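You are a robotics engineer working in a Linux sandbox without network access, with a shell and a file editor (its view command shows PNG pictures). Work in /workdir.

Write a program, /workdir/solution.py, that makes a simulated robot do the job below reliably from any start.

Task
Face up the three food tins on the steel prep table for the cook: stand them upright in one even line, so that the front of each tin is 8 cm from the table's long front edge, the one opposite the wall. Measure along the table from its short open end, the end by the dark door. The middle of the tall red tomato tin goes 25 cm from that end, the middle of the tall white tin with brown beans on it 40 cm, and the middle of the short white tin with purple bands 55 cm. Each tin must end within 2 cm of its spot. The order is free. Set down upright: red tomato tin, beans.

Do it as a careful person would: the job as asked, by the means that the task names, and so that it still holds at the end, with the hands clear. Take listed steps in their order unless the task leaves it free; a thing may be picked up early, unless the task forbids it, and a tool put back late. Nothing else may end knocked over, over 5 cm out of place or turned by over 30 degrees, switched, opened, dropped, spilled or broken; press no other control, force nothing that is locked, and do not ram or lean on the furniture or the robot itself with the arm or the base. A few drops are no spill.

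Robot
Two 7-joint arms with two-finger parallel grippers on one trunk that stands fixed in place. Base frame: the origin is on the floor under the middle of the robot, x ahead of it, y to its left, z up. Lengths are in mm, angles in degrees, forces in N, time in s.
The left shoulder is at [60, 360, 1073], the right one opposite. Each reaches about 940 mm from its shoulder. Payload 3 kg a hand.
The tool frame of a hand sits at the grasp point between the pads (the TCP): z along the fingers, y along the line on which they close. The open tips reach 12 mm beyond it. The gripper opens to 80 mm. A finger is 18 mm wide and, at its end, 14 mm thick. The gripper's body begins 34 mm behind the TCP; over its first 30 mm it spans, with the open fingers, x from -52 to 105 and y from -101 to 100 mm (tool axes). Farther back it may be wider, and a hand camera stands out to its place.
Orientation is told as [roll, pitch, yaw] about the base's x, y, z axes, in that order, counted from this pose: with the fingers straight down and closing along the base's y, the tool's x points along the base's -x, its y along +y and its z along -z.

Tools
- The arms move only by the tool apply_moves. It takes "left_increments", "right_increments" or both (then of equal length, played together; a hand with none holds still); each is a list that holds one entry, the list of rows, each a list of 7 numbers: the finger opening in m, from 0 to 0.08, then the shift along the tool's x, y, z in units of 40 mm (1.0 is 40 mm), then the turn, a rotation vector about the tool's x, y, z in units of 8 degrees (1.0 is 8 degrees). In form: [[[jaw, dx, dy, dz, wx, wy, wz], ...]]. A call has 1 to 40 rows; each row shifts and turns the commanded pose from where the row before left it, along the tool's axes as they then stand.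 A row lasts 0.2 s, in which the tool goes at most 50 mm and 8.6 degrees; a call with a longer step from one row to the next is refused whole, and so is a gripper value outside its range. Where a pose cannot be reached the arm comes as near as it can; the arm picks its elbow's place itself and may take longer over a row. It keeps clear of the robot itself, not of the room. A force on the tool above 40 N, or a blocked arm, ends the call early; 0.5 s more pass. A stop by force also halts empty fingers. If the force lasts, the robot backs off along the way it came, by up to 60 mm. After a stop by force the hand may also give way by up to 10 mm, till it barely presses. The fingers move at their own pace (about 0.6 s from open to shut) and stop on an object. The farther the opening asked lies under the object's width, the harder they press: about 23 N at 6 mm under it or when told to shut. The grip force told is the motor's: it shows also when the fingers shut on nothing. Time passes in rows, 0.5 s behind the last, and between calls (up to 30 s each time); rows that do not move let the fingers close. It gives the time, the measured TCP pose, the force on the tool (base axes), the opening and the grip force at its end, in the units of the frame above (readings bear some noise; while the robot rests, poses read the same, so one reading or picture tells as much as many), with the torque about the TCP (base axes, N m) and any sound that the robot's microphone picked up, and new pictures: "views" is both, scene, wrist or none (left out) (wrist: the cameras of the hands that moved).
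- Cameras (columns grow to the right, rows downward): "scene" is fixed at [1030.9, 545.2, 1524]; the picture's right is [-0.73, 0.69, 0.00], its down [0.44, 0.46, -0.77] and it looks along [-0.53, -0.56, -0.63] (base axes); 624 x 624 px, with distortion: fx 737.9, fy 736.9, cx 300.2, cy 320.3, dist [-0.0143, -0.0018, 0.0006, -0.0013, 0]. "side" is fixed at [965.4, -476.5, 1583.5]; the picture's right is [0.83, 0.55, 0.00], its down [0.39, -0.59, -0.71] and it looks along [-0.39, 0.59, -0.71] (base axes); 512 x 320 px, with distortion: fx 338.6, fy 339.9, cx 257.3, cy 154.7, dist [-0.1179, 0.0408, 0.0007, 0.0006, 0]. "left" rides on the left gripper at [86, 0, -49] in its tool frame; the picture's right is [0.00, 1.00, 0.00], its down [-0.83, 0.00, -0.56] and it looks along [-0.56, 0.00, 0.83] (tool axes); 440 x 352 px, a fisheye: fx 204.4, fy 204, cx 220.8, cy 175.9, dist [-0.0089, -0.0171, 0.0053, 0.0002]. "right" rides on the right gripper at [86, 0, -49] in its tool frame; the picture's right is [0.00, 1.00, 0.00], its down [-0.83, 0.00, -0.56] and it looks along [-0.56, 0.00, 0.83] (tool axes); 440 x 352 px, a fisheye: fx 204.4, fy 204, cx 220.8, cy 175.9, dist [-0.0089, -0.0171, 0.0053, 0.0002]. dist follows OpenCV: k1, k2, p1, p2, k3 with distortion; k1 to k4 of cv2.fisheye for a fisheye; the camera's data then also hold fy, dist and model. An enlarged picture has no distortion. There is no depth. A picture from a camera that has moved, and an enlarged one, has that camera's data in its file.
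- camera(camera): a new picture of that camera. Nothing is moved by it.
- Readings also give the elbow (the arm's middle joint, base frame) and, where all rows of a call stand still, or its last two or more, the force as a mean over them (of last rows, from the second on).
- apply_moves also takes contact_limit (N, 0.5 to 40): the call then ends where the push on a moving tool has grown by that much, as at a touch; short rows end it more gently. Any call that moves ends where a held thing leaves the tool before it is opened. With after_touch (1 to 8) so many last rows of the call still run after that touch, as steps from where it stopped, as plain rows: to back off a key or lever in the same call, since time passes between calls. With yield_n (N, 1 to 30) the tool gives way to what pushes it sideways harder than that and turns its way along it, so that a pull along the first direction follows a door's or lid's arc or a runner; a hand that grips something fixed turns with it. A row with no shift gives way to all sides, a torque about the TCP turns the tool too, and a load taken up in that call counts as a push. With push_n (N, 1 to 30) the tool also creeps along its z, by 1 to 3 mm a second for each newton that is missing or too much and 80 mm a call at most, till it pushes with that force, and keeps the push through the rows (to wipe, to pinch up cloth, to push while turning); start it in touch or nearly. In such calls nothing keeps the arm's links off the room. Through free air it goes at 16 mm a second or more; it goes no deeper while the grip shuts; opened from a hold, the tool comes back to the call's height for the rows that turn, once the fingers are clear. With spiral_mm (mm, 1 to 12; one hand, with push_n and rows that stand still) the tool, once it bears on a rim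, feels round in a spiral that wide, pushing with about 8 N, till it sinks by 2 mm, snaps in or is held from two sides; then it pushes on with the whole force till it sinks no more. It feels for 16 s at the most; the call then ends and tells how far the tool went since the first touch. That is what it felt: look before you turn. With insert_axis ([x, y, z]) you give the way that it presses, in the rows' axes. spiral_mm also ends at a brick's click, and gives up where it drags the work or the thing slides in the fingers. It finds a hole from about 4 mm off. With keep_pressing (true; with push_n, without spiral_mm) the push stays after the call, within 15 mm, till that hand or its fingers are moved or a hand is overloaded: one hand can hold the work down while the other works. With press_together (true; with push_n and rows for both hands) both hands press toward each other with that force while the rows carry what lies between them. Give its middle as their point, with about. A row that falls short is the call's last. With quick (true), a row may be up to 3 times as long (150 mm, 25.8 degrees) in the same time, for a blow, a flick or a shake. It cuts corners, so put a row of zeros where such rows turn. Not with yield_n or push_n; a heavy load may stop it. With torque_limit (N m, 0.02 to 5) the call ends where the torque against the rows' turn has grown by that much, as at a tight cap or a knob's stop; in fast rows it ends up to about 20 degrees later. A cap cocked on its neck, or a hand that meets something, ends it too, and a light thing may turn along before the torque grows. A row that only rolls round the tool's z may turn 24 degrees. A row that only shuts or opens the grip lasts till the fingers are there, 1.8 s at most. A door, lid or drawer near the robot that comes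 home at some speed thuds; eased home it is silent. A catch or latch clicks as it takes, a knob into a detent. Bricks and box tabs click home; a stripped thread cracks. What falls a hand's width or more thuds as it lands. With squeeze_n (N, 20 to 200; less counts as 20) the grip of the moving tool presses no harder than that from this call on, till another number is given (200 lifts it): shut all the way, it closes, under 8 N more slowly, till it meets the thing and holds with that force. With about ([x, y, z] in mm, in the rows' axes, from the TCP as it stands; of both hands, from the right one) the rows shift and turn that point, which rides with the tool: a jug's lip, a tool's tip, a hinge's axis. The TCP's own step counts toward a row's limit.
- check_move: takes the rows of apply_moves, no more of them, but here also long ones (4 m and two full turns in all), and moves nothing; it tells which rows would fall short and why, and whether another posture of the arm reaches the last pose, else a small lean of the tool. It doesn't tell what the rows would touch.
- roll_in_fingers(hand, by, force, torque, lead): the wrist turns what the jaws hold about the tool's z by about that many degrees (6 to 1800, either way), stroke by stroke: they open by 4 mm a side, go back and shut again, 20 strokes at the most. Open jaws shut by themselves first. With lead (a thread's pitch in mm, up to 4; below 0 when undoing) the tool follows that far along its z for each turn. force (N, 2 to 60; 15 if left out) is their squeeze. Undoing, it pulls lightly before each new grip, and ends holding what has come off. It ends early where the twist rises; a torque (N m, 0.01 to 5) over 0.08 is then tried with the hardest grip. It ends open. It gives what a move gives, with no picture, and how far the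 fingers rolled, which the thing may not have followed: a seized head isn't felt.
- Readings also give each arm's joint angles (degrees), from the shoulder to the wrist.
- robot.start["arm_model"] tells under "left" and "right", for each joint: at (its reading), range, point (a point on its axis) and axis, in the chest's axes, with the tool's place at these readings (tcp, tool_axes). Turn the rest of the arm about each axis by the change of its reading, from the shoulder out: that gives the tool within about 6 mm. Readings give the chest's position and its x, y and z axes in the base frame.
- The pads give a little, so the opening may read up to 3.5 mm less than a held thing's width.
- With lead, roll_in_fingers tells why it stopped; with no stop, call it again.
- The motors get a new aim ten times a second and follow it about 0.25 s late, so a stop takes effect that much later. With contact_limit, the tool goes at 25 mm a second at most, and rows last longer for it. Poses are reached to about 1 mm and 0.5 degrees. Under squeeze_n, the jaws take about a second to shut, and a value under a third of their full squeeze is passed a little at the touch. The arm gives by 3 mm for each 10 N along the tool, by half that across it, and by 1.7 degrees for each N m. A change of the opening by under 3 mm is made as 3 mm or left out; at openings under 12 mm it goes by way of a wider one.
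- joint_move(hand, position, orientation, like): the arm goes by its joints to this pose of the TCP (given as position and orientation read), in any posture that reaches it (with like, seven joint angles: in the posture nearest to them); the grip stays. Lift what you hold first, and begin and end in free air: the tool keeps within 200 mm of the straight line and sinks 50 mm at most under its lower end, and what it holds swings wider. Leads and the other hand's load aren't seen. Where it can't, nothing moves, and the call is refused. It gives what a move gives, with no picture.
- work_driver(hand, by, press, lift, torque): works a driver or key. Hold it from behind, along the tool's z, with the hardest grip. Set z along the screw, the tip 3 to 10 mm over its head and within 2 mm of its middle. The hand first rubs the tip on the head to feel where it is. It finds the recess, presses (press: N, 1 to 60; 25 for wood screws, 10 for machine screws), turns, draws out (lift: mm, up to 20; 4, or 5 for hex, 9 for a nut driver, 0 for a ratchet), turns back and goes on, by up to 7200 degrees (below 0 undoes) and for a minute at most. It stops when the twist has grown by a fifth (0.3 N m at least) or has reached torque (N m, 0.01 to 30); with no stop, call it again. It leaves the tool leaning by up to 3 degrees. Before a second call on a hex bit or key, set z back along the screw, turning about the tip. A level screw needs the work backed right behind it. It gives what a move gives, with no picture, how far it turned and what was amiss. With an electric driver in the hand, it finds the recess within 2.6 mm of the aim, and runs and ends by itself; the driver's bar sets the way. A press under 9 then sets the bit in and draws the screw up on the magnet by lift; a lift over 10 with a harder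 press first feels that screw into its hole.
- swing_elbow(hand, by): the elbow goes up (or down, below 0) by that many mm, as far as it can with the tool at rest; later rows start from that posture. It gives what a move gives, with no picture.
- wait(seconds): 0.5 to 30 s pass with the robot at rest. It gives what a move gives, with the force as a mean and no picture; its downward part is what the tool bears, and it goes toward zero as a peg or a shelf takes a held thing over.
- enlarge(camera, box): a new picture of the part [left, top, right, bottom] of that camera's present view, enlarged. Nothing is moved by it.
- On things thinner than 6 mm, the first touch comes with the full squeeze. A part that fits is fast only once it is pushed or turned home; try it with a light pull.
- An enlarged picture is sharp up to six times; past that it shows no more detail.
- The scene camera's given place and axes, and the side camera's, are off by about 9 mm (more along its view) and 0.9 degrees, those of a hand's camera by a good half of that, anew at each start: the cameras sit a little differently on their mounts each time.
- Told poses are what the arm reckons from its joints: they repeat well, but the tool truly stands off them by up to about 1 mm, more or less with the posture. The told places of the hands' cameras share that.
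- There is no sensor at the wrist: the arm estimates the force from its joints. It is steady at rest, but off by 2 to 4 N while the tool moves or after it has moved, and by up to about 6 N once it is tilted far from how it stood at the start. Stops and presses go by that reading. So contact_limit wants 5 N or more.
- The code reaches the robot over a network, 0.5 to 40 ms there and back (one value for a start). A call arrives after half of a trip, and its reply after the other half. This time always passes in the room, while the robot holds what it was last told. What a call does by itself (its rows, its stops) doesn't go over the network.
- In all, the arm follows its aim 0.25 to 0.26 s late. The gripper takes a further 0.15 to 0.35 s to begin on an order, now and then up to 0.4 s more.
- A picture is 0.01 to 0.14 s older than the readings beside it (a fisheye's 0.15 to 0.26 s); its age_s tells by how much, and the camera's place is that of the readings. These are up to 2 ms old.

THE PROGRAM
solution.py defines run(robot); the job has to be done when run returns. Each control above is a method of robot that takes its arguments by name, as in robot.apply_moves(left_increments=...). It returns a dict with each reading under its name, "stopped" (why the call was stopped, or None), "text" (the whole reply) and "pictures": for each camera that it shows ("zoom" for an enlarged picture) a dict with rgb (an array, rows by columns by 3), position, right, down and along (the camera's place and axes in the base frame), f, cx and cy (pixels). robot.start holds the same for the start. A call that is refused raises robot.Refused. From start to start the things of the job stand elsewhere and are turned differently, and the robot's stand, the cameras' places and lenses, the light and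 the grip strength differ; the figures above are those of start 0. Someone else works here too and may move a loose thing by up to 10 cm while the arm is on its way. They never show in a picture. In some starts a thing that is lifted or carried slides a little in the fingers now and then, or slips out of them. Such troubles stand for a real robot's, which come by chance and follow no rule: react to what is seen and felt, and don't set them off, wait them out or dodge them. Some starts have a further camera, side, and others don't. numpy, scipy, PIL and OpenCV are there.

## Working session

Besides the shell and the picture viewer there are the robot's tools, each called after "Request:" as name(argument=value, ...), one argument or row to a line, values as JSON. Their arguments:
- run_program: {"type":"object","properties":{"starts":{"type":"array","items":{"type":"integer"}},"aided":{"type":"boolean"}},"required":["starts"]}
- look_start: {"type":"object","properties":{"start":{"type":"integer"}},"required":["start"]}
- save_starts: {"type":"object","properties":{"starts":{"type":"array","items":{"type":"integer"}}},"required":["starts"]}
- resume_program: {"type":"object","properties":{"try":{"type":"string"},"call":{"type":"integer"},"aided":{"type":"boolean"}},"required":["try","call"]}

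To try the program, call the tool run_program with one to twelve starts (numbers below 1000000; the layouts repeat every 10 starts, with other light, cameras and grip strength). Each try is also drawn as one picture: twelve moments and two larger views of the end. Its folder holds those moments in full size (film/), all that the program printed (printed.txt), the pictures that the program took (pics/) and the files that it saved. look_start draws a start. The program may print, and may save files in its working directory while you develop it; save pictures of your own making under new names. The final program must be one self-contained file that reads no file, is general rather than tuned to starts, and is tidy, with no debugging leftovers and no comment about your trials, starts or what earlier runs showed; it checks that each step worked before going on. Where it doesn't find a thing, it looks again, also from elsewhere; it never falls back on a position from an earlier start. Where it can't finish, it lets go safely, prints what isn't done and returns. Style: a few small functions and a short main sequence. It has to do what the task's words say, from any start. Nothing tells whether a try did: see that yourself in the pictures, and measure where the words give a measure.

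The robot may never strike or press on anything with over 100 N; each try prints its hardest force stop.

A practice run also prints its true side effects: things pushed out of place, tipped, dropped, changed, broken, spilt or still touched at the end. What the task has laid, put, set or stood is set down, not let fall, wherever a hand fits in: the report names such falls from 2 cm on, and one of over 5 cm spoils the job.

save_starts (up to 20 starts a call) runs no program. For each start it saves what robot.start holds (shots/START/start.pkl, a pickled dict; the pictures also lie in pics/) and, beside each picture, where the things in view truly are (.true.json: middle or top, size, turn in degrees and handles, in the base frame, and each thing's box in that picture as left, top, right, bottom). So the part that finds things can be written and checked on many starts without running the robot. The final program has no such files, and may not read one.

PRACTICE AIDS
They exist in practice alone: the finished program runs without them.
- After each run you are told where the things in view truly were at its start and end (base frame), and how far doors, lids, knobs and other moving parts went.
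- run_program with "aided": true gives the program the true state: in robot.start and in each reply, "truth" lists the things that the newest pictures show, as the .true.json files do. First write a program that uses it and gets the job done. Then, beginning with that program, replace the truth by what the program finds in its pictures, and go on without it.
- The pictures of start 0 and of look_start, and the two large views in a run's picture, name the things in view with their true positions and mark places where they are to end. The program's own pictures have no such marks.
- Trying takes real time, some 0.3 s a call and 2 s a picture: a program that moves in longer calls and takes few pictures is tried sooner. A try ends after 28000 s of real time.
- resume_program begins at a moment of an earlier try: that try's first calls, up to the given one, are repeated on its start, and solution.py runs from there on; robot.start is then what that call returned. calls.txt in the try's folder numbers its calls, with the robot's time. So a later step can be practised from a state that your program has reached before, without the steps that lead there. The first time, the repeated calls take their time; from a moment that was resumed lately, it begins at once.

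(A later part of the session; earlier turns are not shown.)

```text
carry tea milk tin right t 88.6 err [ 0.5 -0.8  0.6] [ 0.1 -0.2 -0.1] None [1.2, 0.1, -1.6] [-0.03, 0.07, 0.04] 61.8 37.2 [33.3, 35.6, -10.6, 90.3, 7.6, 55.0, -24.8]
set tea milk tin right t 91.3 err [-0.6  0.4  6. ] [0.2 0.1 0.5] stopped in row 11 (right hand): the force on the tool changed by as much as was asked; the commanded pose now lies on the row's line, as far along as the tool got [0.8, 0.7, -1.1] [-0.07, -0.03, 0.02] 61.8 36.7 [32.9, 37.5, -9.9, 91.3, 7.9, 51.9, -25.4]
open tea milk tin right t 92.3 err [0.  0.  0.2] [0. 0. 0.] None [0.8, 0.8, 0.9] [-0.07, -0.04, 0.02] 79.7 0.0 [32.9, 37.5, -9.9, 91.3, 7.9, 51.9, -25.4]
up tea milk tin right t 94.2 err [-0.9 -0.7 -0.8] [0. 0. 0.] None [1.4, 0.7, 1.1] [-0.18, -0.01, 0.0] 79.7 0.0 [32.4, 27.5, -10.0, 82.2, 5.1, 70.6, -23.6]
{'name': 'tea milk tin', 'centre': [693.0, -70.0, 891.0], 'size': [62.0, 62.0, 62.0], 'yaw': -96.0, 'tilt': 0, 'foot_top_z': [860.0, 922.0]}
park right t 98.4 err [-0.2  2.2  0.1] [-0.2  0.2  0.1] None [-0.2, 0.0, 1.5] [0.07, -0.08, -0.15] 79.7 0.1 [11.5, -56.7, -19.9, 134.5, -17.0, 99.9, -2.9]

start 5: the program ran to its end; ended at 120 s after 56 calls; force stops 0; side effects: none; picture: runs/004_start5/film.png
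truly, at the start (base frame, mm): tomatoes tin middle [690.0, -162.0, 914.0], turned 122.0 degrees; front of the prep table top [655.0, -350.0, 860.0], turned -90.0 degrees; fava beans tin middle [764.0, 153.0, 914.0], turned -86.0 degrees; tea milk tin middle [667.0, -270.0, 891.0], turned -12.0 degrees; steel tumbler middle [850.0, 250.0, 910.0], turned -90.0 degrees
truly, at the end (base frame, mm): tomatoes tin middle [647.0, 260.0, 914.0], turned 145.0 degrees; front of the prep table top [655.0, -350.0, 860.0], turned -90.0 degrees; fava beans tin middle [647.0, 109.0, 914.0], turned -92.0 degrees; tea milk tin middle [641.0, -40.0, 891.0], turned -21.0 degrees
truly, parts that move: mixer speed knob turns from 0 (shut) to 135 (open) degrees: 0 at the start, 0 to 0 on the way, 0 at the end; roti maker switch turns from -8 (shut) to 8 (open) degrees: -8 at the start, -8 to -8 on the way, -8 at the end
rr [ 0.  -0.1  0.1] [ 0.4  0.2 -0. ] None [-0.4, 0.7, -0.3] [-0.05, -0.1, 0.08] 79.9 0.1 [29.6, 23.6, -7.0, 106.4, 3.4, 50.0, -2.0]
up fava beans tin left t 93.3 err [-0.3  0.2 -0.1] [ 0.2 -0.3 -0.4] None [-1.9, 0.4, 1.2] [-0.12, -0.31, -0.07] 79.9 0.1 [29.2, 16.3, -6.8, 98.6, 2.1, 65.5, -1.7]
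{'name': 'fava beans tin', 'centre': [647.0, 109.0, 914.0], 'size': [74.0, 74.0, 108.0], 'yaw': -92.0, 'tilt': 0, 'foot_top_z': [860.0, 968.0]}
park left t 96.7 err [-1.5  0.1 -3.4] [-0.6  0.   0.2] None [-1.4, -0.2, 2.7] [-0.08, -0.12, 0.04] 79.9 0.1 [9.2, -56.3, -19.5, 135.0, -15.8, 99.4, -4.4]
high tea milk tin right t 99.7 err [-0.3  0.7 -0.7] [ 0.1 -0.   0.1] None [-0.3, 3.0, -0.3] [-0.32, 0.0, 0.03] 79.9 0.0 [15.6, 11.9, -7.7, 105.0, 1.8, 63.3, -1.2]
pre tea milk tin right t 101.0 err [ 0.1 -0.4  1.2] [0.1 0.1 0.1] None [1.7, 0.6, -0.9] [0.0, 0.28, 0.0] 79.9 0.0 [15.0, 18.4, -7.0, 111.5, 3.0, 50.2, -2.1]
down tea milk tin right t 104.8 err [ 0.1 -0.1 -0.1] [0.1 0.1 0.1] None [-0.1, 1.3, 0.1] [-0.05, -0.04, 0.07] 79.9 0.0 [14.4, 24.2, -6.3, 113.2, 3.9, 42.7, -2.7]
shut tea milk tin right t 106.4 err [0.1 0.4 0. ] [-0.1 -0.1 -0. ] None [-0.2, 3.2, -0.5] [-0.25, -0.07, 0.19] 61.6 43.4 [14.5, 24.3, -6.4, 113.0, 3.8, 42.9, -2.5]
carry tea milk tin right t 107.6 err [-0.4  0.1 -0.4] [0.  0.  0.1] None [1.1, 1.5, -1.8] [-0.07, 0.16, -0.03] 61.6 43.0 [14.6, 21.8, -6.5, 112.7, 3.3, 45.7, -2.2]
carry tea milk tin right t 110.5 err [ 1.2 -0.2 -1.1] [-0.1  0.   0.2] None [2.0, 1.5, -3.2] [-0.18, 0.1, 0.17] 61.6 43.2 [32.7, 29.7, -4.4, 99.9, 2.6, 50.5, 27.0]
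set tea milk tin right t 113.2 err [ 0.7 -0.1  5.9] [-0.1 -0.  -0.3] stopped in row 10 (right hand): the force on the tool changed by as much as was asked; the commanded pose now lies on the row's line, as far along as the tool got [0.4, 1.6, -0.8] [-0.17, 0.03, 0.04] 61.6 43.3 [32.6, 31.8, -4.2, 100.5, 2.8, 48.0, 27.4]
open tea milk tin right t 114.1 err [0.  0.1 0.3] [0. 0. 0.] None [0.3, 1.6, 1.3] [-0.19, 0.05, 0.04] 79.7 0.1 [32.6, 31.7, -4.2, 100.5, 2.8, 48.0, 27.4]
up tea milk tin right t 116.1 err [-0.2  0.  -0.9] [-0.1 -0.   0. ] None [0.0, 1.5, -0.6] [-0.14, 0.06, 0.04] 79.7 0.0 [32.4, 20.9, -4.2, 91.9, 1.5, 67.3, 28.3]
{'name': 'tea milk tin', 'centre': [641.0, -40.0, 891.0], 'size': [62.0, 62.0, 62.0], 'yaw': -21.0, 'tilt': 0, 'foot_top_z': [860.0, 922.0]}
park right t 119.6 err [-1.  -0.1 -2.3] [ 0.1  0.2 -0.3] None [1.4, 2.4, 0.1] [-0.03, 0.11, 0.03] 79.7 0.1 [13.6, -57.5, -21.2, 134.6, -18.0, 100.3, -1.3]

start 6: the program ran to its end; ended at 84 s after 41 calls; force stops 0; side effects: none; picture: runs/004_start6/film.png
truly, at the start (base frame, mm): tomatoes tin middle [482.0, -588.0, 914.0], turned 151.0 degrees; front of the prep table top [405.0, -750.0, 860.0], turned -90.0 degrees; fava beans tin middle [530.0, -312.0, 914.0], turned -54.0 degrees; tea milk tin middle [426.0, -713.0, 891.0], turned -95.0 degrees; yoghurt jug middle [609.0, -12.0, 940.0], turned -150.0 degrees; steel tumbler middle [600.0, -150.0, 910.0], turned -90.0 degrees; rolling board middle [660.0, -640.0, 875.0], turned -90.0 degrees; roti maker switch middle [650.0, -342.0, 888.0], turned to -8.0 degrees (shut -8.0, open 8.0)
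truly, at the end (base frame, mm): tomatoes tin middle [398.0, -140.0, 914.0], turned -147.0 degrees; front of the prep table top [405.0, -750.0, 860.0], turned -90.0 degrees; fava beans tin middle [397.0, -290.0, 914.0], turned -48.0 degrees; tea milk tin middle [392.0, -441.0, 891.0], turned -51.0 degrees
truly, parts that move: roti maker switch turns from -8 (shut) to 8 (open) degrees: -8 at the start, -8 to -8 on the way, -8 at the end; mixer speed knob turns from 0 (shut) to 135 (open) degrees: 0 at the start, 0 to 0 on the way, 0 at the end; roti maker lid turns from 0 (shut) to 100 (open) degrees: 100 at the start, 100 to 100 on the way, 100 at the end
he tool got [-0.7, 0.4, -1.5] [-0.1, -0.12, 0.1] 73.6 35.6 [-6.9, -24.6, 21.1, 164.1, 13.5, 39.6, -9.3]
open fava beans tin right t 60.4 err [0.1 0.  0.1] [ 0.1 -0.  -0. ] None [-0.9, 0.2, 1.2] [-0.1, -0.19, 0.12] 80.0 0.1 [-6.8, -24.6, 21.0, 164.1, 13.5, 39.7, -9.4]
up fava beans tin right t 62.0 err [-0.2 -0.3 -0.1] [ 0.1 -0.  -0. ] None [0.7, -1.6, 0.4] [0.12, 0.12, -0.06] 80.0 0.0 [-6.0, -37.9, 16.6, 154.5, 11.4, 62.6, -9.5]
{'name': 'fava beans tin', 'centre': [397.0, -290.0, 914.0], 'size': [74.0, 74.0, 108.0], 'yaw': -48.0, 'tilt': 0, 'foot_top_z': [860.0, 968.0]}
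high tea milk tin right t 65.4 err [1.4 0.7 0.3] [-0.  -0.1  0.4] None [-1.3, 1.4, -1.5] [-0.2, -0.26, -0.15] 80.0 0.0 [-37.5, -5.9, -6.1, 127.0, -0.7, 58.9, 0.4]
pre tea milk tin right t 67.3 err [-0.2 -1.2  0.4] [ 0.  -0.1 -0.1] None [-1.0, 0.9, -1.8] [0.04, -0.11, -0.07] 80.0 0.1 [-37.2, 2.6, -6.9, 133.7, 0.4, 43.8, -0.3]
down tea milk tin right t 70.4 err [-0.5  0.  -0.1] [ 0.  -0.1 -0.1] None [0.7, -1.2, -0.6] [0.24, 0.09, -0.05] 80.0 0.1 [-37.1, 9.7, -6.8, 135.7, 2.0, 34.8, -1.3]
shut tea milk tin right t 72.2 err [0. 0. 0.] [-0.1  0.   0. ] None [0.5, -1.2, -0.6] [0.23, 0.05, -0.06] 61.6 36.3 [-37.0, 9.7, -6.8, 135.7, 1.9, 34.8, -1.1]
carry tea milk tin right t 73.3 err [ 0.2  0.  -0.2] [-0.1 -0.1  0.2] None [0.3, 0.2, -3.1] [0.04, 0.08, -0.1] 61.6 36.0 [-36.8, 6.6, -7.1, 135.2, 1.2, 38.3, -1.0]
carry tea milk tin right t 76.6 err [-1.   0.6 -1.6] [-0.4  0.4 -0. ] None [-1.3, -2.0, -2.0] [0.29, -0.13, -0.13] 61.6 36.0 [-20.1, -20.4, 7.8, 166.5, 4.3, 33.4, -16.4]
set tea milk tin right t 79.2 err [ 0.7 -0.5  5.9] [-0.2 -0.1  0. ] stopped in row 10 (right hand): the force on the tool changed by as much as was asked; the commanded pose now lies on the row's line, as far along as the tool got [0.1, -0.2, -2.6] [-0.04, 0.01, -0.19] 61.6 36.3 [-20.4, -15.2, 7.9, 166.5, 3.8, 28.7, -16.1]
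open tea milk tin right t 80.3 err [0.1 0.  0.1] [0. 0. 0.] None [0.0, -0.7, -0.8] [-0.03, 0.0, -0.09] 79.6 0.0 [-20.4, -15.3, 7.8, 166.5, 3.8, 28.7, -16.1]
up tea milk tin right t 82.2 err [-0.6  0.6  0.3] [0. 0. 0.] None [0.8, -0.6, -1.8] [-0.06, -0.03, -0.09] 79.6 0.1 [-19.1, -37.3, 5.3, 155.1, 3.4, 62.1, -16.5]
{'name': 'tea milk tin', 'centre': [392.0, -441.0, 891.0], 'size': [62.0, 62.0, 62.0], 'yaw': -51.0, 'tilt': 0, 'foot_top_z': [860.0, 922.0]}
park right t 84.0 err [-0.3 -2.5 -0.3] [0.3 0.3 0. ] None [-0.4, -0.2, -0.1] [0.17, -0.07, -0.25] 79.6 0.1 [-22.8, -51.0, -2.5, 135.2, -1.6, 95.7, -24.6]

start 7: the program ran to its end; ended at 98 s after 47 calls; force stops 0; side effects: none; picture: runs/004_start7/film.png
truly, at the start (base frame, mm): tomatoes tin middle [740.0, -127.0, 914.0], turned -172.0 degrees; front of the prep table top [887.0, -315.0, 860.0], turned -45.0 degrees; fava beans tin middle [638.0, 49.0, 914.0], turned -85.0 degrees; tea milk tin middle [859.0, -317.0, 891.0], turned -102.0 degrees; steel tumbler middle [601.0, 247.0, 910.0], turned -45.0 degrees; yoghurt jug middle [510.0, 351.0, 940.0], turned -105.0 degrees; roti maker switch middle [772.0, 147.0, 888.0], turned to -8.0 degrees (shut -8.0, open 8.0); mixer jar lid middle [728.0, 502.0, 1187.0], turned -135.0 degrees; mixer speed knob middle [661.0, 434.0, 922.0], turned to 0.0 degrees (shut 0.0, open 135.0); mixer jar middle [711.0, 484.0, 1083.0], turned -135.0 degrees; roti maker middle [889.0, 239.0, 902.0], turned -45.0 degrees
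truly, at the end (base frame, mm): tomatoes tin middle [452.0, 113.0, 914.0], turned -140.0 degrees; front of the prep table top [887.0, -315.0, 860.0], turned -45.0 degrees; fava beans tin middle [556.0, 5.0, 914.0], turned -92.0 degrees; tea milk tin middle [659.0, -106.0, 891.0], turned -60.0 degrees; yoghurt jug middle [510.0, 351.0, 940.0], turned -105.0 degrees; mixer jar lid middle [728.0, 502.0, 1187.0], turned -135.0 degrees
truly, parts that move: roti maker switch turns from -8 (shut) to 8 (open) degrees: -8 at the start, -8 to -8 on the way, -8 at the end; mixer speed knob turns from 0 (shut) to 135 (open) degrees: 0 at the start, 0 to 0 on the way, 0 at the end; roti maker lid turns from 0 (shut) to 100 (open) degrees: 100 at the start, 100 to 100 on the way, 100 at the end
en fava beans tin left t 67.1 err [0.1 0.  0.2] [0. 0. 0.] None [0.1, -0.9, -0.5] [0.04, -0.26, -0.18] 80.1 0.1 [30.6, 19.3, 5.2, 112.8, -2.2, 48.0, 1.4]
up fava beans tin left t 68.6 err [-0.3 -0.6  0. ] [0. 0. 0.] None [-0.9, 0.1, -1.2] [-0.12, -0.31, -0.15] 80.1 0.1 [30.0, 11.3, 6.0, 105.6, -1.2, 63.2, 0.8]
{'name': 'fava beans tin', 'centre': [556.0, 5.0, 914.0], 'size': [74.0, 74.0, 108.0], 'yaw': -92.0, 'tilt': 0, 'foot_top_z': [860.0, 968.0]}
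park left t 72.9 err [ 1.8 -0.7  2.1] [ 0.3 -0.2 -0.2] None [1.2, 0.2, -0.7] [-0.08, -0.1, -0.19] 80.1 0.1 [6.2, -54.4, -17.4, 134.0, -14.5, 99.0, -6.6]
high tea milk tin right t 77.4 err [-0.1 -1.4 -0.6] [-0.   0.1 -0.3] None [0.7, -0.7, 0.1] [0.1, 0.1, 0.07] 80.1 0.1 [7.9, 47.1, -9.3, 52.3, 7.3, 71.5, -2.4]
pre tea milk tin right t 79.3 err [-0.1  0.7  0.3] [0.  0.1 0.2] None [0.1, -1.5, 0.5] [0.22, 0.15, 0.02] 80.1 0.0 [8.3, 49.4, -8.4, 63.3, 7.5, 58.3, -3.4]
down tea milk tin right t 82.2 err [-0.1  0.1 -0.4] [0.  0.1 0.2] None [0.6, -2.0, 1.0] [0.22, 0.08, -0.07] 80.1 0.0 [9.5, 53.3, -10.1, 65.3, 10.1, 52.7, -4.6]
shut tea milk tin right t 83.9 err [-0.1  0.   0.1] [-0.2 -0.3  0. ] None [0.5, -1.2, 0.3] [0.12, 0.04, 0.02] 61.8 24.5 [9.6, 53.5, -10.2, 64.9, 9.9, 53.2, -4.5]
carry tea milk tin right t 85.0 err [ 0.   0.6 -0.7] [ 0.1  0.1 -0.2] None [0.5, -1.7, -1.2] [0.1, 0.09, 0.07] 61.8 24.0 [9.6, 51.6, -10.3, 64.7, 9.8, 54.9, -4.1]
carry tea milk tin right t 88.5 err [ 0.2 -0.9  0.2] [ 0.1 -0.   0.1] None [0.8, -1.2, -2.5] [0.16, -0.02, 0.11] 61.8 23.4 [20.1, 23.6, 2.5, 111.5, 4.6, 36.5, -26.3]
set tea milk tin right t 91.4 err [0.1 0.1 6. ] [ 0.1 -0.  -0. ] stopped in row 11 (right hand): the force on the tool changed by as much as was asked; the commanded pose now lies on the row's line, as far along as the tool got [-0.3, -0.7, -0.1] [0.19, -0.14, 0.11] 61.8 24.1 [20.0, 26.1, 2.7, 111.8, 4.6, 33.6, -26.3]
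open tea milk tin right t 92.5 err [0.1 0.  0.1] [0. 0. 0.] None [0.1, -1.0, 0.7] [0.23, -0.14, 0.12] 79.8 0.1 [20.1, 26.1, 2.7, 111.8, 4.6, 33.6, -26.3]
up tea milk tin right t 94.5 err [-0.8 -0.6  0.5] [0. 0. 0.] None [-0.2, -0.8, -1.5] [0.2, -0.09, 0.12] 79.8 0.0 [19.4, 13.4, 3.0, 104.9, 3.7, 53.1, -24.7]
{'name': 'tea milk tin', 'centre': [659.0, -106.0, 891.0], 'size': [62.0, 62.0, 62.0], 'yaw': -60.0, 'tilt': 0, 'foot_top_z': [860.0, 922.0]}
park right t 97.8 err [-0.6  1.8 -0.4] [-0.   0.3 -0.2] None [0.1, -1.0, -0.5] [0.26, -0.06, 0.04] 79.8 0.1 [-3.2, -53.4, -12.8, 135.1, -10.2, 97.2, -12.0]

start 8: the program ran to its end; ended at 88 s after 44 calls; force stops 0; side effects: none; picture: runs/004_start8/film.png
truly, at the start (base frame, mm): tomatoes tin middle [717.0, -87.0, 914.0], turned 114.0 degrees; front of the prep table top [888.0, -314.0, 860.0], turned -45.0 degrees; fava beans tin middle [682.0, 60.0, 914.0], turned 84.0 degrees; tea milk tin middle [785.0, -263.0, 891.0], turned 81.0 degrees; steel tumbler middle [601.0, 248.0, 910.0], turned -45.0 degrees; yoghurt jug middle [510.0, 351.0, 940.0], turned -105.0 degrees; mixer speed knob middle [661.0, 435.0, 922.0], turned to 0.0 degrees (shut 0.0, open 135.0); mixer jar middle [710.0, 485.0, 1083.0], turned -135.0 degrees; mixer jar lid middle [728.0, 502.0, 1187.0], turned -135.0 degrees; roti maker switch middle [772.0, 147.0, 888.0], turned to -8.0 degrees (shut -8.0, open 8.0); mixer grinder middle [728.0, 502.0, 939.0], turned -45.0 degrees; roti maker middle [889.0, 239.0, 902.0], turned -45.0 degrees
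truly, at the end (base frame, mm): tomatoes tin middle [453.0, 115.0, 914.0], turned 141.0 degrees; front of the prep table top [888.0, -314.0, 860.0], turned -45.0 degrees; fava beans tin middle [557.0, 6.0, 914.0], turned 74.0 degrees; tea milk tin middle [659.0, -104.0, 891.0], turned 120.0 degrees; yoghurt jug middle [510.0, 351.0, 940.0], turned -105.0 degrees; mixer jar lid middle [728.0, 502.0, 1187.0], turned -135.0 degrees
truly, parts that move: mixer speed knob turns from 0 (shut) to 135 (open) degrees: 0 at the start, 0 to 0 on the way, 0 at the end; roti maker switch turns from -8 (shut) to 8 (open) degrees: -8 at the start, -8 to -8 on the way, -8 at the end; roti maker lid turns from 0 (shut) to 100 (open) degrees: 100 at the start, 100 to 100 on the way, 100 at the end
s tin left t 62.3 err [ 0.  -0.1  0.2] [0. 0. 0.] None [-0.4, 1.1, -0.1] [-0.07, 0.01, 0.06] 80.1 0.0 [22.8, 19.6, 13.4, 112.9, -6.3, 48.0, 4.1]
up fava beans tin left t 63.9 err [-0.4  0.4  0.1] [0. 0. 0.] None [1.1, 0.6, -0.8] [-0.15, 0.13, -0.07] 80.1 0.0 [22.0, 11.4, 14.5, 105.9, -3.4, 63.0, 2.1]
{'name': 'fava beans tin', 'centre': [557.0, 6.0, 914.0], 'size': [74.0, 74.0, 108.0], 'yaw': 74.0, 'tilt': 0, 'foot_top_z': [860.0, 968.0]}
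park left t 67.4 err [ 0.9  0.  -0.3] [-0.4 -0.2 -0.1] None [1.2, 0.0, -0.3] [0.03, 0.14, 0.11] 80.1 0.1 [-2.2, -52.8, -13.6, 134.6, -10.5, 97.6, -12.0]
high tea milk tin right t 71.1 err [-0.6  0.6 -0.3] [ 0.2 -0.1  0.2] None [-1.3, -0.1, -0.2] [-0.16, -0.18, -0.2] 80.1 0.1 [11.9, 35.7, -6.4, 68.8, 4.1, 75.8, -2.1]
pre tea milk tin right t 72.3 err [ 0.6 -1.1 -0.3] [-0.1  0.2  0.2] None [-2.7, 1.2, 1.3] [-0.36, -0.22, 0.0] 80.1 0.1 [12.0, 39.3, -6.0, 78.0, 4.1, 62.7, -2.3]
down tea milk tin right t 75.3 err [-0.4  0.4  0.6] [-0.1  0.1 -0.3] None [0.0, 2.1, 1.1] [-0.38, 0.03, 0.01] 80.1 0.1 [13.2, 43.6, -7.4, 80.1, 6.0, 56.5, -2.7]
shut tea milk tin right t 76.9 err [0.1 0.  0.1] [0. 0. 0.] None [0.1, 2.0, 1.2] [-0.37, 0.0, 0.01] 61.6 29.5 [13.2, 43.6, -7.4, 80.1, 6.0, 56.5, -2.7]
carry tea milk tin right t 78.1 err [-0.2 -0.1  0.7] [-0.1 -0.2 -0. ] None [-0.1, 1.1, -0.3] [-0.16, 0.1, -0.07] 62.1 0.0 [13.1, 42.0, -7.4, 79.1, 5.6, 59.5, -2.9]
carry tea milk tin right t 80.8 err [-0.2  0.7  0.6] [-0.  -0.1  0.1] None [0.0, 1.0, 2.7] [-0.28, -0.02, -0.1] 61.6 29.6 [21.3, 27.4, 2.1, 103.3, -1.4, 49.4, -21.1]
set tea milk tin right t 81.8 err [-0.7  0.9 31.6] [-0.1 -0.1  0.1] stopped in row 3 (right hand): the force on the tool changed by as much as was asked; the commanded pose now lies on the row's line, as far along as the tool got [0.6, 0.9, 1.1] [-0.18, 0.05, 0.0] 61.6 29.2 [21.3, 27.3, 2.1, 103.5, -1.4, 49.3, -21.0]
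open tea milk tin right t 82.8 err [ 0.8 -0.7  0. ] [0. 0. 0.] None [0.6, 1.2, 0.3] [-0.12, 0.06, 0.04] 79.6 0.1 [21.2, 27.4, 2.1, 103.3, -1.4, 49.4, -21.1]
up tea milk tin right t 84.5 err [-0.6 -0.2 -0.4] [ 0.1 -0.  -0. ] None [0.1, 1.0, -0.2] [-0.17, 0.25, -0.09] 79.6 0.1 [20.7, 18.4, 2.8, 95.6, -1.1, 66.1, -21.2]
{'name': 'tea milk tin', 'centre': [659.0, -104.0, 891.0], 'size': [62.0, 62.0, 62.0], 'yaw': 120.0, 'tilt': 0, 'foot_top_z': [860.0, 922.0]}
park right t 87.8 err [-0.9  0.6 -1.4] [-0.   0.4 -0.1] None [1.8, 0.3, 0.0] [-0.13, 0.29, -0.17] 79.6 0.0 [-1.7, -53.8, -13.8, 135.3, -11.1, 97.2, -11.3]

start 9: the program ran to its end; ended at 100 s after 44 calls; force stops 0; side effects: none; picture: runs/004_start9/film.png
truly, at the start (base frame, mm): tomatoes tin middle [713.0, -43.0, 914.0], turned 17.0 degrees; front of the prep table top [852.0, -279.0, 860.0], turned -45.0 degrees; fava beans tin middle [607.0, 118.0, 914.0], turned 36.0 degrees; tea milk tin middle [845.0, -245.0, 891.0], turned 139.0 degrees; steel tumbler middle [566.0, 283.0, 910.0], turned -45.0 degrees; yoghurt jug middle [474.0, 387.0, 940.0], turned -105.0 degrees; mixer jar lid middle [693.0, 538.0, 1187.0], turned -135.0 degrees; mixer jar middle [675.0, 520.0, 1083.0], turned -135.0 degrees; mixer speed knob middle [625.0, 470.0, 922.0], turned to 0.0 degrees (shut 0.0, open 135.0); roti maker switch middle [737.0, 183.0, 888.0], turned to -8.0 degrees (shut -8.0, open 8.0); mixer grinder middle [693.0, 538.0, 939.0], turned -45.0 degrees; roti maker middle [854.0, 274.0, 902.0], turned -45.0 degrees
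truly, at the end (base frame, mm): tomatoes tin middle [416.0, 147.0, 914.0], turned 47.0 degrees; front of the prep table top [852.0, -279.0, 860.0], turned -45.0 degrees; fava beans tin middle [525.0, 38.0, 914.0], turned 30.0 degrees; tea milk tin middle [623.0, -69.0, 891.0], turned 176.0 degrees; yoghurt jug middle [474.0, 387.0, 940.0], turned -105.0 degrees; mixer jar lid middle [693.0, 538.0, 1187.0], turned -135.0 degrees; mixer jar middle [675.0, 520.0, 1083.0], turned -135.0 degrees
truly, parts that move: mixer speed knob turns from 0 (shut) to 135 (open) degrees: 0 at the start, 0 to 0 on the way, 0 at the end; roti maker switch turns from -8 (shut) to 8 (open) degrees: -8 at the start, -8 to -8 on the way, -8 at the end; roti maker lid turns from 0 (shut) to 100 (open) degrees: 100 at the start, 100 to 100 on the way, 100 at the end
eft t 70.9 err [0.  0.  0.1] [0. 0. 0.] None [0.7, 0.2, 1.2] [-0.04, 0.13, 0.16] 79.9 0.0 [8.8, 10.0, 26.4, 123.2, -5.8, 47.6, 3.9]
up fava beans tin left t 72.2 err [-0.4 -0.1  0.3] [0.  0.  0.1] None [0.5, 0.2, 0.2] [0.05, -0.07, -0.09] 79.9 0.1 [8.2, 2.7, 26.8, 117.3, -1.2, 59.9, 0.8]
{'name': 'fava beans tin', 'centre': [525.0, 38.0, 914.0], 'size': [74.0, 74.0, 108.0], 'yaw': 30.0, 'tilt': 0, 'foot_top_z': [860.0, 968.0]}
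park left t 75.5 err [ 0.7 -0.9  0.3] [ 0.1  0.  -0.2] None [-0.2, -1.2, 0.3] [0.16, -0.18, -0.09] 79.9 0.1 [-11.9, -51.7, -8.1, 135.0, -6.4, 96.4, -17.8]
high tea milk tin right t 80.0 err [-1.4 -0.8 -0.1] [ 0.1 -0.1 -0.3] None [1.3, -0.4, -1.7] [0.27, -0.04, -0.02] 79.9 0.1 [16.5, 47.6, -15.9, 51.5, 12.4, 74.9, -4.1]
pre tea milk tin right t 81.2 err [ 0.4 -0.4  1.1] [-0.1 -0.   0.1] None [0.4, -1.7, 0.9] [0.26, -0.13, 0.06] 79.9 0.0 [18.9, 50.4, -17.5, 62.3, 15.1, 61.9, -6.4]
down tea milk tin right t 84.1 err [ 0.3  0.9 -1.4] [-0.2 -0.   0.2] None [-0.1, -0.4, 2.0] [0.12, -0.21, 0.09] 79.9 0.0 [18.6, 54.2, -16.3, 64.5, 15.6, 55.9, -6.7]
shut tea milk tin right t 86.5 err [ 0.8 -0.2  0.2] [0. 0. 0.] None [-0.6, -0.1, 0.8] [0.13, -0.14, -0.09] 61.6 39.0 [18.5, 54.4, -16.3, 64.1, 15.5, 56.1, -6.7]
carry tea milk tin right t 87.6 err [-0.8  0.3 -1. ] [0.2 0.1 0.1] None [0.8, -0.1, -2.7] [-0.06, 0.06, 0.02] 61.6 39.3 [18.5, 51.9, -16.3, 64.7, 15.3, 57.8, -6.7]
carry tea milk tin right t 91.1 err [ 0.5 -1.1 -0. ] [0.  0.1 0.1] None [1.9, -1.8, -1.8] [0.31, 0.05, -0.05] 61.6 38.6 [33.1, 21.8, -6.5, 114.0, 7.7, 37.4, -23.7]
set tea milk tin right t 94.0 err [0.1 0.6 4.8] [0.  0.1 0.1] stopped in row 11 (right hand): the force on the tool changed by as much as was asked; the commanded pose now lies on the row's line, as far along as the tool got [0.0, -0.1, -0.1] [0.02, -0.24, -0.03] 61.6 39.1 [34.6, 24.7, -7.8, 114.2, 9.6, 34.6, -24.9]
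open tea milk tin right t 95.2 err [0.1 0.  0.2] [0. 0. 0.] None [0.0, -0.1, 1.9] [0.01, -0.24, -0.04] 79.6 0.1 [34.6, 24.7, -7.8, 114.2, 9.6, 34.6, -24.9]
up tea milk tin right t 97.1 err [-0.2 -0.3 -0.2] [-0.   0.  -0.1] None [0.7, 1.2, -1.8] [-0.14, -0.06, -0.09] 79.6 0.0 [34.7, 11.7, -8.5, 107.0, 5.0, 54.5, -21.2]
{'name': 'tea milk tin', 'centre': [623.0, -69.0, 891.0], 'size': [62.0, 62.0, 62.0], 'yaw': 176.0, 'tilt': 0, 'foot_top_z': [860.0, 922.0]}
park right t 100.4 err [0.4 1.8 0.5] [ 0.   0.  -0.2] None [1.2, 2.8, 2.8] [-0.28, -0.05, -0.12] 79.6 0.2 [9.4, -55.8, -19.0, 134.3, -15.9, 99.6, -4.0]

start 10: the program ran to its end; ended at 99 s after 44 calls; force stops 0; side effects: none; picture: runs/004_start10/film.png
truly, at the start (base frame, mm): tomatoes tin middle [736.0, -96.0, 914.0], turned -155.0 degrees; front of the prep table top [705.0, -300.0, 860.0], turned -90.0 degrees; fava beans tin middle [823.0, 143.0, 914.0], turned 115.0 degrees; tea milk tin middle [679.0, -232.0, 891.0], turned 93.0 degrees; steel tumbler middle [900.0, 300.0, 910.0], turned -90.0 degrees; yoghurt jug middle [909.0, 437.0, 940.0], turned -150.0 degrees
truly, at the end (base frame, mm): tomatoes tin middle [696.0, 309.0, 914.0], turned -126.0 degrees; front of the prep table top [705.0, -300.0, 860.0], turned -90.0 degrees; fava beans tin middle [697.0, 159.0, 914.0], turned 114.0 degrees; tea milk tin middle [691.0, 10.0, 891.0], turned 81.0 degrees
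truly, parts that move: mixer speed knob turns from 0 (shut) to 135 (open) degrees: 0 at the start, 0 to 0 on the way, 0 at the end; roti maker switch turns from -8 (shut) to 8 (open) degrees: -8 at the start, -8 to -8 on the way, -8 at the end; roti maker lid turns from 0 (shut) to 100 (open) degrees: 100 at the start, 100 to 100 on the way, 100 at the end
left t 70.2 err [0.1 0.  0.4] [0. 0. 0.] None [-2.3, -0.9, 0.4] [0.16, -0.28, 0.03] 80.0 0.0 [17.5, 25.0, 0.0, 105.1, 0.1, 42.6, -0.3]
up fava beans tin left t 71.7 err [-0.6  0.4 -0.4] [0. 0. 0.] None [-0.5, -2.0, 0.7] [0.15, -0.11, 0.06] 80.0 0.0 [17.2, 17.4, 0.3, 98.8, 0.0, 56.6, -0.2]
{'name': 'fava beans tin', 'centre': [697.0, 159.0, 914.0], 'size': [74.0, 74.0, 108.0], 'yaw': 114.0, 'tilt': 0, 'foot_top_z': [860.0, 968.0]}
park left t 75.0 err [-1.4 -0.9 -1.9] [-0.2  0.3 -0. ] None [-0.9, -0.3, -0.5] [0.14, -0.22, 0.11] 80.0 0.2 [-0.2, -54.2, -14.6, 135.3, -11.6, 97.5, -10.4]
high tea milk tin right t 78.9 err [-1.9 -1.6  0.2] [ 0.1  0.  -0.1] None [0.4, -0.3, -0.5] [-0.04, 0.19, -0.12] 80.0 0.0 [17.2, 14.7, -6.3, 100.9, 1.8, 64.5, -1.2]
pre tea milk tin right t 80.8 err [ 0.  1. -1.] [ 0.1  0.  -0.1] None [0.0, -0.4, 0.1] [-0.15, 0.16, -0.08] 80.0 0.1 [16.8, 21.5, -5.5, 107.0, 2.6, 51.6, -1.5]
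down tea milk tin right t 83.8 err [0.  0.4 0.7] [ 0.1  0.  -0.1] None [-0.3, -0.1, 1.0] [-0.03, 0.18, -0.11] 80.0 0.0 [18.0, 26.9, -6.8, 108.6, 4.5, 44.7, -2.8]
shut tea milk tin right t 85.4 err [ 0.   0.  -0.2] [0. 0. 0.] None [-0.2, -0.2, 0.7] [-0.01, 0.18, -0.11] 61.1 29.4 [18.0, 26.9, -6.7, 108.6, 4.5, 44.7, -2.9]
carry tea milk tin right t 86.5 err [-0.1 -0.1  0.3] [-0.2 -0.4  0. ] None [-0.4, 0.4, -2.7] [-0.03, -0.01, -0.14] 61.1 29.9 [18.2, 24.7, -7.0, 107.9, 3.7, 48.0, -2.3]
carry tea milk tin right t 89.7 err [-0.8 -0.2 -0.2] [0.  0.4 0.1] None [0.0, -1.0, -1.0] [-0.03, 0.18, -0.13] 61.1 30.0 [33.3, 41.4, -3.9, 80.1, 2.8, 58.3, 28.9]
set tea milk tin right t 92.5 err [ 0.5 -0.3  6.4] [ 0.2 -0.   0.1] stopped in row 11 (right hand): the force on the tool changed by as much as was asked; the commanded pose now lies on the row's line, as far along as the tool got [-0.2, -1.3, -0.1] [-0.12, 0.05, -0.03] 61.1 29.9 [33.0, 43.6, -3.5, 79.9, 3.1, 56.5, 28.6]
open tea milk tin right t 93.6 err [-0.1  0.   0.1] [0. 0. 0.] None [-0.1, -1.3, 0.7] [-0.06, 0.06, -0.02] 80.0 0.0 [33.0, 43.6, -3.5, 80.0, 3.1, 56.4, 28.6]
up tea milk tin right t 95.5 err [-0.1  0.4 -0.2] [0. 0. 0.] None [0.6, -0.2, -0.1] [-0.07, 0.26, -0.04] 80.0 0.0 [32.7, 35.5, -3.4, 68.9, 2.2, 75.5, 29.2]
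{'name': 'tea milk tin', 'centre': [691.0, 10.0, 891.0], 'size': [62.0, 62.0, 62.0], 'yaw': 81.0, 'tilt': 0, 'foot_top_z': [860.0, 922.0]}
park right t 99.5 err [-0.1  0.5  0.8] [ 0.1  0.1 -0.1] None [0.1, 0.2, -0.1] [-0.21, 0.16, -0.12] 80.0 0.0 [13.4, -57.1, -21.0, 134.0, -17.7, 100.6, -1.6]

start 12: the program ran to its end; ended at 104 s after 44 calls; force stops 0; side effects: none; picture: runs/004_start12/film.png
truly, at the start (base frame, mm): tomatoes tin middle [803.0, -136.0, 914.0], turned 112.0 degrees; front of the prep table top [852.0, -279.0, 860.0], turned -45.0 degrees; fava beans tin middle [614.0, 107.0, 914.0], turned -124.0 degrees; tea milk tin middle [907.0, -279.0, 891.0], turned 103.0 degrees; steel tumbler middle [566.0, 283.0, 910.0], turned -45.0 degrees; yoghurt jug middle [474.0, 386.0, 940.0], turned -105.0 degrees; roti maker switch middle [737.0, 182.0, 888.0], turned to -8.0 degrees (shut -8.0, open 8.0); mixer speed knob middle [625.0, 470.0, 922.0], turned to 0.0 degrees (shut 0.0, open 135.0); mixer jar middle [675.0, 520.0, 1083.0], turned -135.0 degrees; mixer jar lid middle [693.0, 537.0, 1187.0], turned -135.0 degrees; roti maker middle [854.0, 274.0, 902.0], turned -45.0 degrees; mixer grinder middle [693.0, 537.0, 939.0], turned -45.0 degrees
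truly, at the end (base frame, mm): tomatoes tin middle [415.0, 149.0, 914.0], turned 151.0 degrees; front of the prep table top [852.0, -279.0, 860.0], turned -45.0 degrees; fava beans tin middle [522.0, 39.0, 914.0], turned -134.0 degrees; tea milk tin middle [623.0, -69.0, 891.0], turned 144.0 degrees; yoghurt jug middle [474.0, 386.0, 940.0], turned -105.0 degrees; mixer jar lid middle [693.0, 537.0, 1187.0], turned -135.0 degrees; mixer jar middle [675.0, 520.0, 1083.0], turned -135.0 degrees
truly, parts that move: roti maker switch turns from -8 (shut) to 8 (open) degrees: -8 at the start, -8 to -8 on the way, -8 at the end; mixer speed knob turns from 0 (shut) to 135 (open) degrees: 0 at the start, 0 to 0 on the way, 0 at the end; roti maker lid turns from 0 (shut) to 100 (open) degrees: 100 at the start, 100 to 100 on the way, 100 at the end
] [0. 0. 0.] None [-1.2, -0.4, 0.4] [0.12, 0.02, -0.11] 80.1 0.1 [12.6, 12.9, 22.5, 123.6, -6.9, 44.6, 4.5]
up fava beans tin left t 74.9 err [-0.3  0.9 -0.3] [0. 0. 0.] None [-0.7, 0.1, -0.8] [0.0, -0.09, -0.24] 80.1 0.0 [11.6, 3.1, 23.4, 116.7, -1.3, 60.4, 0.6]
{'name': 'fava beans tin', 'centre': [522.0, 39.0, 914.0], 'size': [74.0, 74.0, 108.0], 'yaw': -134.0, 'tilt': 0, 'foot_top_z': [860.0, 968.0]}
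park left t 78.3 err [ 0.  -1.1 -0.7] [-0.3  0.   0.3] None [0.9, 0.6, 1.0] [-0.07, 0.22, -0.19] 80.1 0.1 [-8.8, -52.2, -10.0, 135.1, -7.6, 96.7, -15.6]
high tea milk tin right t 83.0 err [-0.9 -0.8  1.2] [-0.1  0.  -0.1] None [-1.8, 2.3, -1.3] [-0.06, -0.25, -0.32] 80.1 0.2 [14.7, 48.9, -16.6, 56.0, 15.4, 51.4, -5.8]
pre tea milk tin right t 84.3 err [ 0.1  0.1 -0.4] [ 0.1 -0.1  0.3] None [-0.2, 1.6, -1.5] [0.25, -0.08, -0.42] 80.1 0.1 [15.9, 54.1, -16.9, 62.5, 19.2, 40.4, -8.9]
down tea milk tin right t 87.7 err [ 0.7  0.4 -0.3] [-0.1 -0.1 -0.1] None [-0.1, 0.8, -0.3] [0.09, -0.2, -0.15] 80.1 0.0 [15.5, 58.3, -15.9, 62.3, 19.6, 36.3, -8.7]
shut tea milk tin right t 89.3 err [-0.1  0.  -1. ] [-0.   0.  -0.1] None [-0.3, 1.4, 0.1] [-0.07, -0.18, -0.17] 61.0 33.1 [15.5, 58.3, -15.8, 62.4, 19.6, 36.1, -8.7]
carry tea milk tin right t 90.5 err [-0.2  0.7  0.1] [0.1 0.  0.3] None [1.0, 1.7, -3.6] [0.0, 0.03, -0.33] 61.0 33.0 [15.5, 55.8, -15.9, 63.1, 19.1, 37.9, -9.0]
carry tea milk tin right t 94.6 err [ 0.5 -0.  -0.5] [-0.4  0.1 -0.4] None [-0.4, -0.1, -4.3] [0.47, -0.01, -0.06] 61.0 33.3 [22.1, 18.4, 6.3, 125.1, 22.5, 13.1, -37.8]
set tea milk tin right t 97.5 err [0.6 1.1 5.1] [-0.1  0.1  0.1] stopped in row 11 (right hand): the force on the tool changed by as much as was asked; the commanded pose now lies on the row's line, as far along as the tool got [-1.0, -0.4, -2.4] [0.15, -0.17, 0.0] 61.0 33.0 [22.3, 21.6, 6.8, 124.6, 26.1, 10.5, -41.7]
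open tea milk tin right t 98.7 err [0.  0.  0.1] [-0.1  0.1 -0. ] None [-1.3, -0.4, -0.5] [0.18, -0.19, -0.04] 80.1 0.0 [22.3, 21.6, 6.8, 124.6, 26.1, 10.5, -41.8]
up tea milk tin right t 100.6 err [ 1.1 -0.6 -0.1] [ 0.3  0.  -0.2] None [-0.4, 1.0, -1.3] [0.18, -0.08, -0.25] 80.1 0.1 [24.9, 6.0, 1.7, 120.8, 15.9, 30.0, -30.6]
{'name': 'tea milk tin', 'centre': [623.0, -69.0, 891.0], 'size': [62.0, 62.0, 62.0], 'yaw': 144.0, 'tilt': 0, 'foot_top_z': [860.0, 922.0]}
park right t 104.0 err [1.2 0.  0.4] [-0.1  0.   0.3] None [0.6, 2.2, -0.6] [-0.06, -0.11, -0.13] 80.1 0.1 [-2.6, -52.9, -13.2, 134.6, -10.6, 97.4, -12.3]

start 14: the program ran to its end; ended at 95 s after 44 calls; force stops 0; side effects: none; picture: runs/004_start14/film.png
truly, at the start (base frame, mm): tomatoes tin middle [735.0, -42.0, 914.0], turned -66.0 degrees; front of the prep table top [923.0, -279.0, 860.0], turned -45.0 degrees; fava beans tin middle [694.0, 87.0, 914.0], turned -178.0 degrees; tea milk tin middle [760.0, -176.0, 891.0], turned -127.0 degrees; steel tumbler middle [636.0, 283.0, 910.0], turned -45.0 degrees; yoghurt jug middle [545.0, 386.0, 940.0], turned -105.0 degrees; roti maker switch middle [808.0, 182.0, 888.0], turned to -8.0 degrees (shut -8.0, open 8.0); mixer speed knob middle [696.0, 470.0, 922.0], turned to 0.0 degrees (shut 0.0, open 135.0); mixer jar lid middle [764.0, 537.0, 1187.0], turned -135.0 degrees; mixer jar middle [746.0, 520.0, 1083.0], turned -135.0 degrees
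truly, at the end (base frame, mm): tomatoes tin middle [486.0, 147.0, 914.0], turned -41.0 degrees; front of the prep table top [923.0, -279.0, 860.0], turned -45.0 degrees; fava beans tin middle [591.0, 39.0, 914.0], turned 174.0 degrees; tea milk tin middle [693.0, -70.0, 891.0], turned -96.0 degrees; yoghurt jug middle [545.0, 386.0, 940.0], turned -105.0 degrees
truly, parts that move: roti maker switch turns from -8 (shut) to 8 (open) degrees: -8 at the start, -8 to -8 on the way, -8 at the end; mixer speed knob turns from 0 (shut) to 135 (open) degrees: 0 at the start, 0 to 0 on the way, 0 at the end
7 err [-0.4  0.   0.1] [0. 0. 0.] None [-0.1, -0.6, -0.5] [0.05, -0.11, 0.15] 79.9 0.0 [16.4, 21.4, 15.6, 110.5, -7.1, 48.9, 4.5]
up fava beans tin left t 69.2 err [ 0.5 -0.7 -0.4] [0.  0.  0.1] None [1.0, -0.9, 0.2] [-0.06, -0.06, 0.03] 79.9 0.0 [15.6, 13.6, 16.7, 103.2, -4.0, 63.7, 2.5]
{'name': 'fava beans tin', 'centre': [591.0, 39.0, 914.0], 'size': [74.0, 74.0, 108.0], 'yaw': 174.0, 'tilt': 0, 'foot_top_z': [860.0, 968.0]}
park left t 72.8 err [-1.3 -1.5  1.9] [ 0.2 -0.1  0.1] None [1.8, -1.4, -0.4] [0.13, 0.01, 0.07] 79.9 0.0 [-6.0, -52.7, -11.2, 134.7, -9.1, 97.4, -13.9]
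high tea milk tin right t 76.3 err [-0.2 -0.3  0.1] [-0.2 -0.1  0.1] None [-1.5, -0.7, 0.6] [0.13, -0.12, -0.11] 79.9 0.0 [25.1, 34.5, -14.8, 71.7, 8.4, 75.0, -4.2]
pre tea milk tin right t 77.5 err [0.  0.8 0.2] [ 0.2  0.1 -0. ] None [0.2, 0.5, 0.6] [-0.13, -0.11, -0.03] 79.9 0.1 [24.6, 38.4, -13.2, 80.4, 9.5, 62.2, -5.0]
down tea milk tin right t 80.5 err [ 0.3 -0.6 -0.6] [ 0.2  0.1 -0. ] None [-2.2, -0.4, 0.6] [0.28, -0.17, 0.04] 79.9 0.1 [24.0, 42.8, -12.2, 82.4, 10.2, 55.7, -5.5]
shut tea milk tin right t 82.2 err [-0.1 -0.2 -0.1] [-0.3 -0.3 -0.1] None [-2.2, -0.2, 0.2] [0.23, -0.1, 0.12] 61.7 39.2 [24.1, 43.0, -12.3, 82.2, 9.9, 56.1, -5.2]
carry tea milk tin right t 83.4 err [0.3 0.6 0.1] [ 0.1  0.  -0. ] None [-1.4, 1.9, -2.3] [0.09, -0.14, 0.04] 61.7 39.9 [24.2, 40.9, -12.4, 81.7, 9.6, 58.4, -5.0]
carry tea milk tin right t 85.3 err [ 0.1 -0.5  0.1] [-0.3  0.4 -0.3] None [-2.1, -2.0, -3.2] [0.39, -0.19, -0.09] 61.7 39.9 [30.8, 35.0, -7.5, 91.1, 5.2, 53.7, -23.1]
set tea milk tin right t 88.2 err [ 0.  -0.3  5.4] [-0.  -0.1  0.2] stopped in row 11 (right hand): the force on the tool changed by as much as was asked; the commanded pose now lies on the row's line, as far along as the tool got [-0.7, 0.1, -1.7] [0.11, 0.02, -0.05] 61.7 39.9 [30.4, 37.5, -7.0, 91.0, 5.3, 51.9, -23.6]
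open tea milk tin right t 89.3 err [-0.8  0.4  0.1] [0. 0. 0.] None [-0.3, 0.0, 0.1] [0.16, 0.09, -0.09] 79.7 0.1 [30.4, 37.3, -7.0, 91.2, 5.3, 51.9, -23.6]
up tea milk tin right t 91.2 err [ 0.6 -0.1 -1.1] [0. 0. 0.] None [0.0, 1.0, -1.0] [0.16, -0.05, -0.27] 79.7 0.1 [29.9, 27.9, -6.8, 81.4, 3.3, 71.0, -22.4]
{'name': 'tea milk tin', 'centre': [693.0, -70.0, 891.0], 'size': [62.0, 62.0, 62.0], 'yaw': -96.0, 'tilt': 0, 'foot_top_z': [860.0, 922.0]}
park right t 95.0 err [ 1.2 -2.   1.3] [ 0.4 -0.   0.1] None [-0.6, 1.0, -0.8] [0.11, 0.06, -0.1] 79.7 0.0 [8.4, -55.2, -19.2, 133.9, -15.4, 99.4, -5.5]

start 16: the program ran to its end; ended at 87 s after 44 calls; force stops 0; side effects: none; picture: runs/004_start16/film.png
truly, at the start (base frame, mm): tomatoes tin middle [482.0, -588.0, 914.0], turned 151.0 degrees; front of the prep table top [405.0, -750.0, 860.0], turned -90.0 degrees; fava beans tin middle [530.0, -312.0, 914.0], turned -54.0 degrees; tea milk tin middle [426.0, -713.0, 891.0], turned -95.0 degrees; yoghurt jug middle [609.0, -12.0, 940.0], turned -150.0 degrees; steel tumbler middle [600.0, -150.0, 910.0], turned -90.0 degrees; rolling board middle [660.0, -640.0, 875.0], turned -90.0 degrees; roti maker switch middle [650.0, -342.0, 888.0], turned to -8.0 degrees (shut -8.0, open 8.0); mixer speed knob middle [774.0, -60.0, 922.0], turned to 0.0 degrees (shut 0.0, open 135.0); mixer jar lid middle [870.0, -60.0, 1187.0], turned -180.0 degrees; mixer jar middle [845.0, -60.0, 1083.0], turned -180.0 degrees; dough ball middle [621.0, -833.0, 881.0]
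truly, at the end (base frame, mm): tomatoes tin middle [396.0, -140.0, 914.0], turned -138.0 degrees; front of the prep table top [405.0, -750.0, 860.0], turned -90.0 degrees; fava beans tin middle [398.0, -290.0, 914.0], turned -48.0 degrees; tea milk tin middle [391.0, -440.0, 891.0], turned -51.0 degrees
truly, parts that move: roti maker switch turns from -8 (shut) to 8 (open) degrees: -8 at the start, -8 to -8 on the way, -8 at the end; mixer speed knob turns from 0 (shut) to 135 (open) degrees: 0 at the start, 0 to 0 on the way, 0 at the end; roti maker lid turns from 0 (shut) to 100 (open) degrees: 100 at the start, 100 to 100 on the way, 100 at the end
s the tool got [0.1, 1.3, -5.3] [-0.29, 0.21, 0.24] 73.7 23.1 [-3.6, -24.1, 17.2, 164.2, 11.5, 39.4, -8.4]
open fava beans tin right t 64.4 err [ 0.5  0.1 -0.2] [-0.3 -0.4 -0. ] None [-0.5, 1.0, 0.6] [-0.21, 0.06, 0.13] 80.0 0.1 [-3.9, -23.8, 17.4, 163.9, 11.1, 39.8, -8.0]
up fava beans tin right t 65.9 err [-1.   0.7 -0.1] [-0.2  0.1  0. ] None [-1.2, 1.4, 0.4] [-0.27, -0.05, 0.38] 80.0 0.1 [-3.0, -37.7, 13.8, 154.8, 9.7, 62.2, -8.1]
{'name': 'fava beans tin', 'centre': [398.0, -290.0, 914.0], 'size': [74.0, 74.0, 108.0], 'yaw': -48.0, 'tilt': 0, 'foot_top_z': [860.0, 968.0]}
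high tea milk tin right t 68.7 err [ 2.1 -0.9 -2.2] [-0.  -0.2  0.1] None [0.7, 3.0, -1.0] [-0.37, 0.31, 0.3] 80.0 0.1 [-32.7, -5.5, -10.9, 126.9, -1.2, 58.7, 0.9]
pre tea milk tin right t 69.9 err [0.  0.1 0.3] [-0.  -0.1  0.2] None [0.6, 0.7, 0.3] [-0.23, 0.21, 0.11] 80.0 0.1 [-32.5, 2.5, -11.5, 133.8, 0.8, 43.8, -0.7]
down tea milk tin right t 72.9 err [ 0.1  0.7 -0.4] [-0.  -0.1  0.2] None [-1.4, 4.4, 1.8] [-0.54, -0.13, 0.38] 80.0 0.0 [-32.6, 9.8, -11.1, 135.7, 3.3, 34.8, -2.5]
shut tea milk tin right t 74.7 err [ 0.   0.  -0.1] [0.1 0.  0. ] None [-1.3, 4.0, 2.0] [-0.49, -0.1, 0.38] 61.8 23.1 [-32.6, 9.8, -11.1, 135.7, 3.4, 34.8, -2.6]
carry tea milk tin right t 75.8 err [-0.2  0.1  0.4] [ 0.   0.  -0.3] None [1.0, -0.9, -1.2] [0.05, 0.25, 0.06] 61.8 23.5 [-32.3, 6.6, -11.6, 135.2, 2.2, 38.4, -1.2]
carry tea milk tin right t 79.1 err [-1.2 -0.5 -0.6] [-0.1  0.2 -0. ] None [-1.3, 1.2, -1.7] [-0.13, -0.14, 0.37] 61.8 22.9 [-17.2, -20.5, 4.1, 166.3, 2.5, 33.9, -15.4]
set tea milk tin right t 81.8 err [-0.4 -0.1  5.4] [-0.1  0.2 -0. ] stopped in row 11 (right hand): the force on the tool changed by as much as was asked; the commanded pose now lies on the row's line, as far along as the tool got [-0.4, 2.8, -0.8] [-0.21, 0.21, 0.35] 61.8 23.3 [-17.2, -15.4, 4.2, 166.9, 2.2, 28.3, -15.1]
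open tea milk tin right t 82.9 err [0.  0.  0.1] [0. 0. 0.] None [-0.3, 3.0, 1.8] [-0.23, 0.18, 0.32] 79.8 0.0 [-17.2, -15.4, 4.2, 166.9, 2.2, 28.3, -15.1]
up tea milk tin right t 84.8 err [ 0.7 -0.3 -0.3] [0. 0. 0.] None [-0.9, 0.1, -0.4] [-0.19, 0.0, 0.11] 79.8 0.1 [-16.4, -37.3, 2.6, 155.3, 1.8, 61.7, -15.1]
{'name': 'tea milk tin', 'centre': [391.0, -440.0, 891.0], 'size': [62.0, 62.0, 62.0], 'yaw': -51.0, 'tilt': 0, 'foot_top_z': [860.0, 922.0]}
park right t 86.5 err [ 0.9 -0.4  0. ] [0.  0.1 0. ] None [-1.2, 3.4, 1.6] [-0.38, -0.03, 0.05] 79.8 0.0 [-20.1, -51.0, -3.7, 135.0, -2.8, 95.8, -22.7]
```

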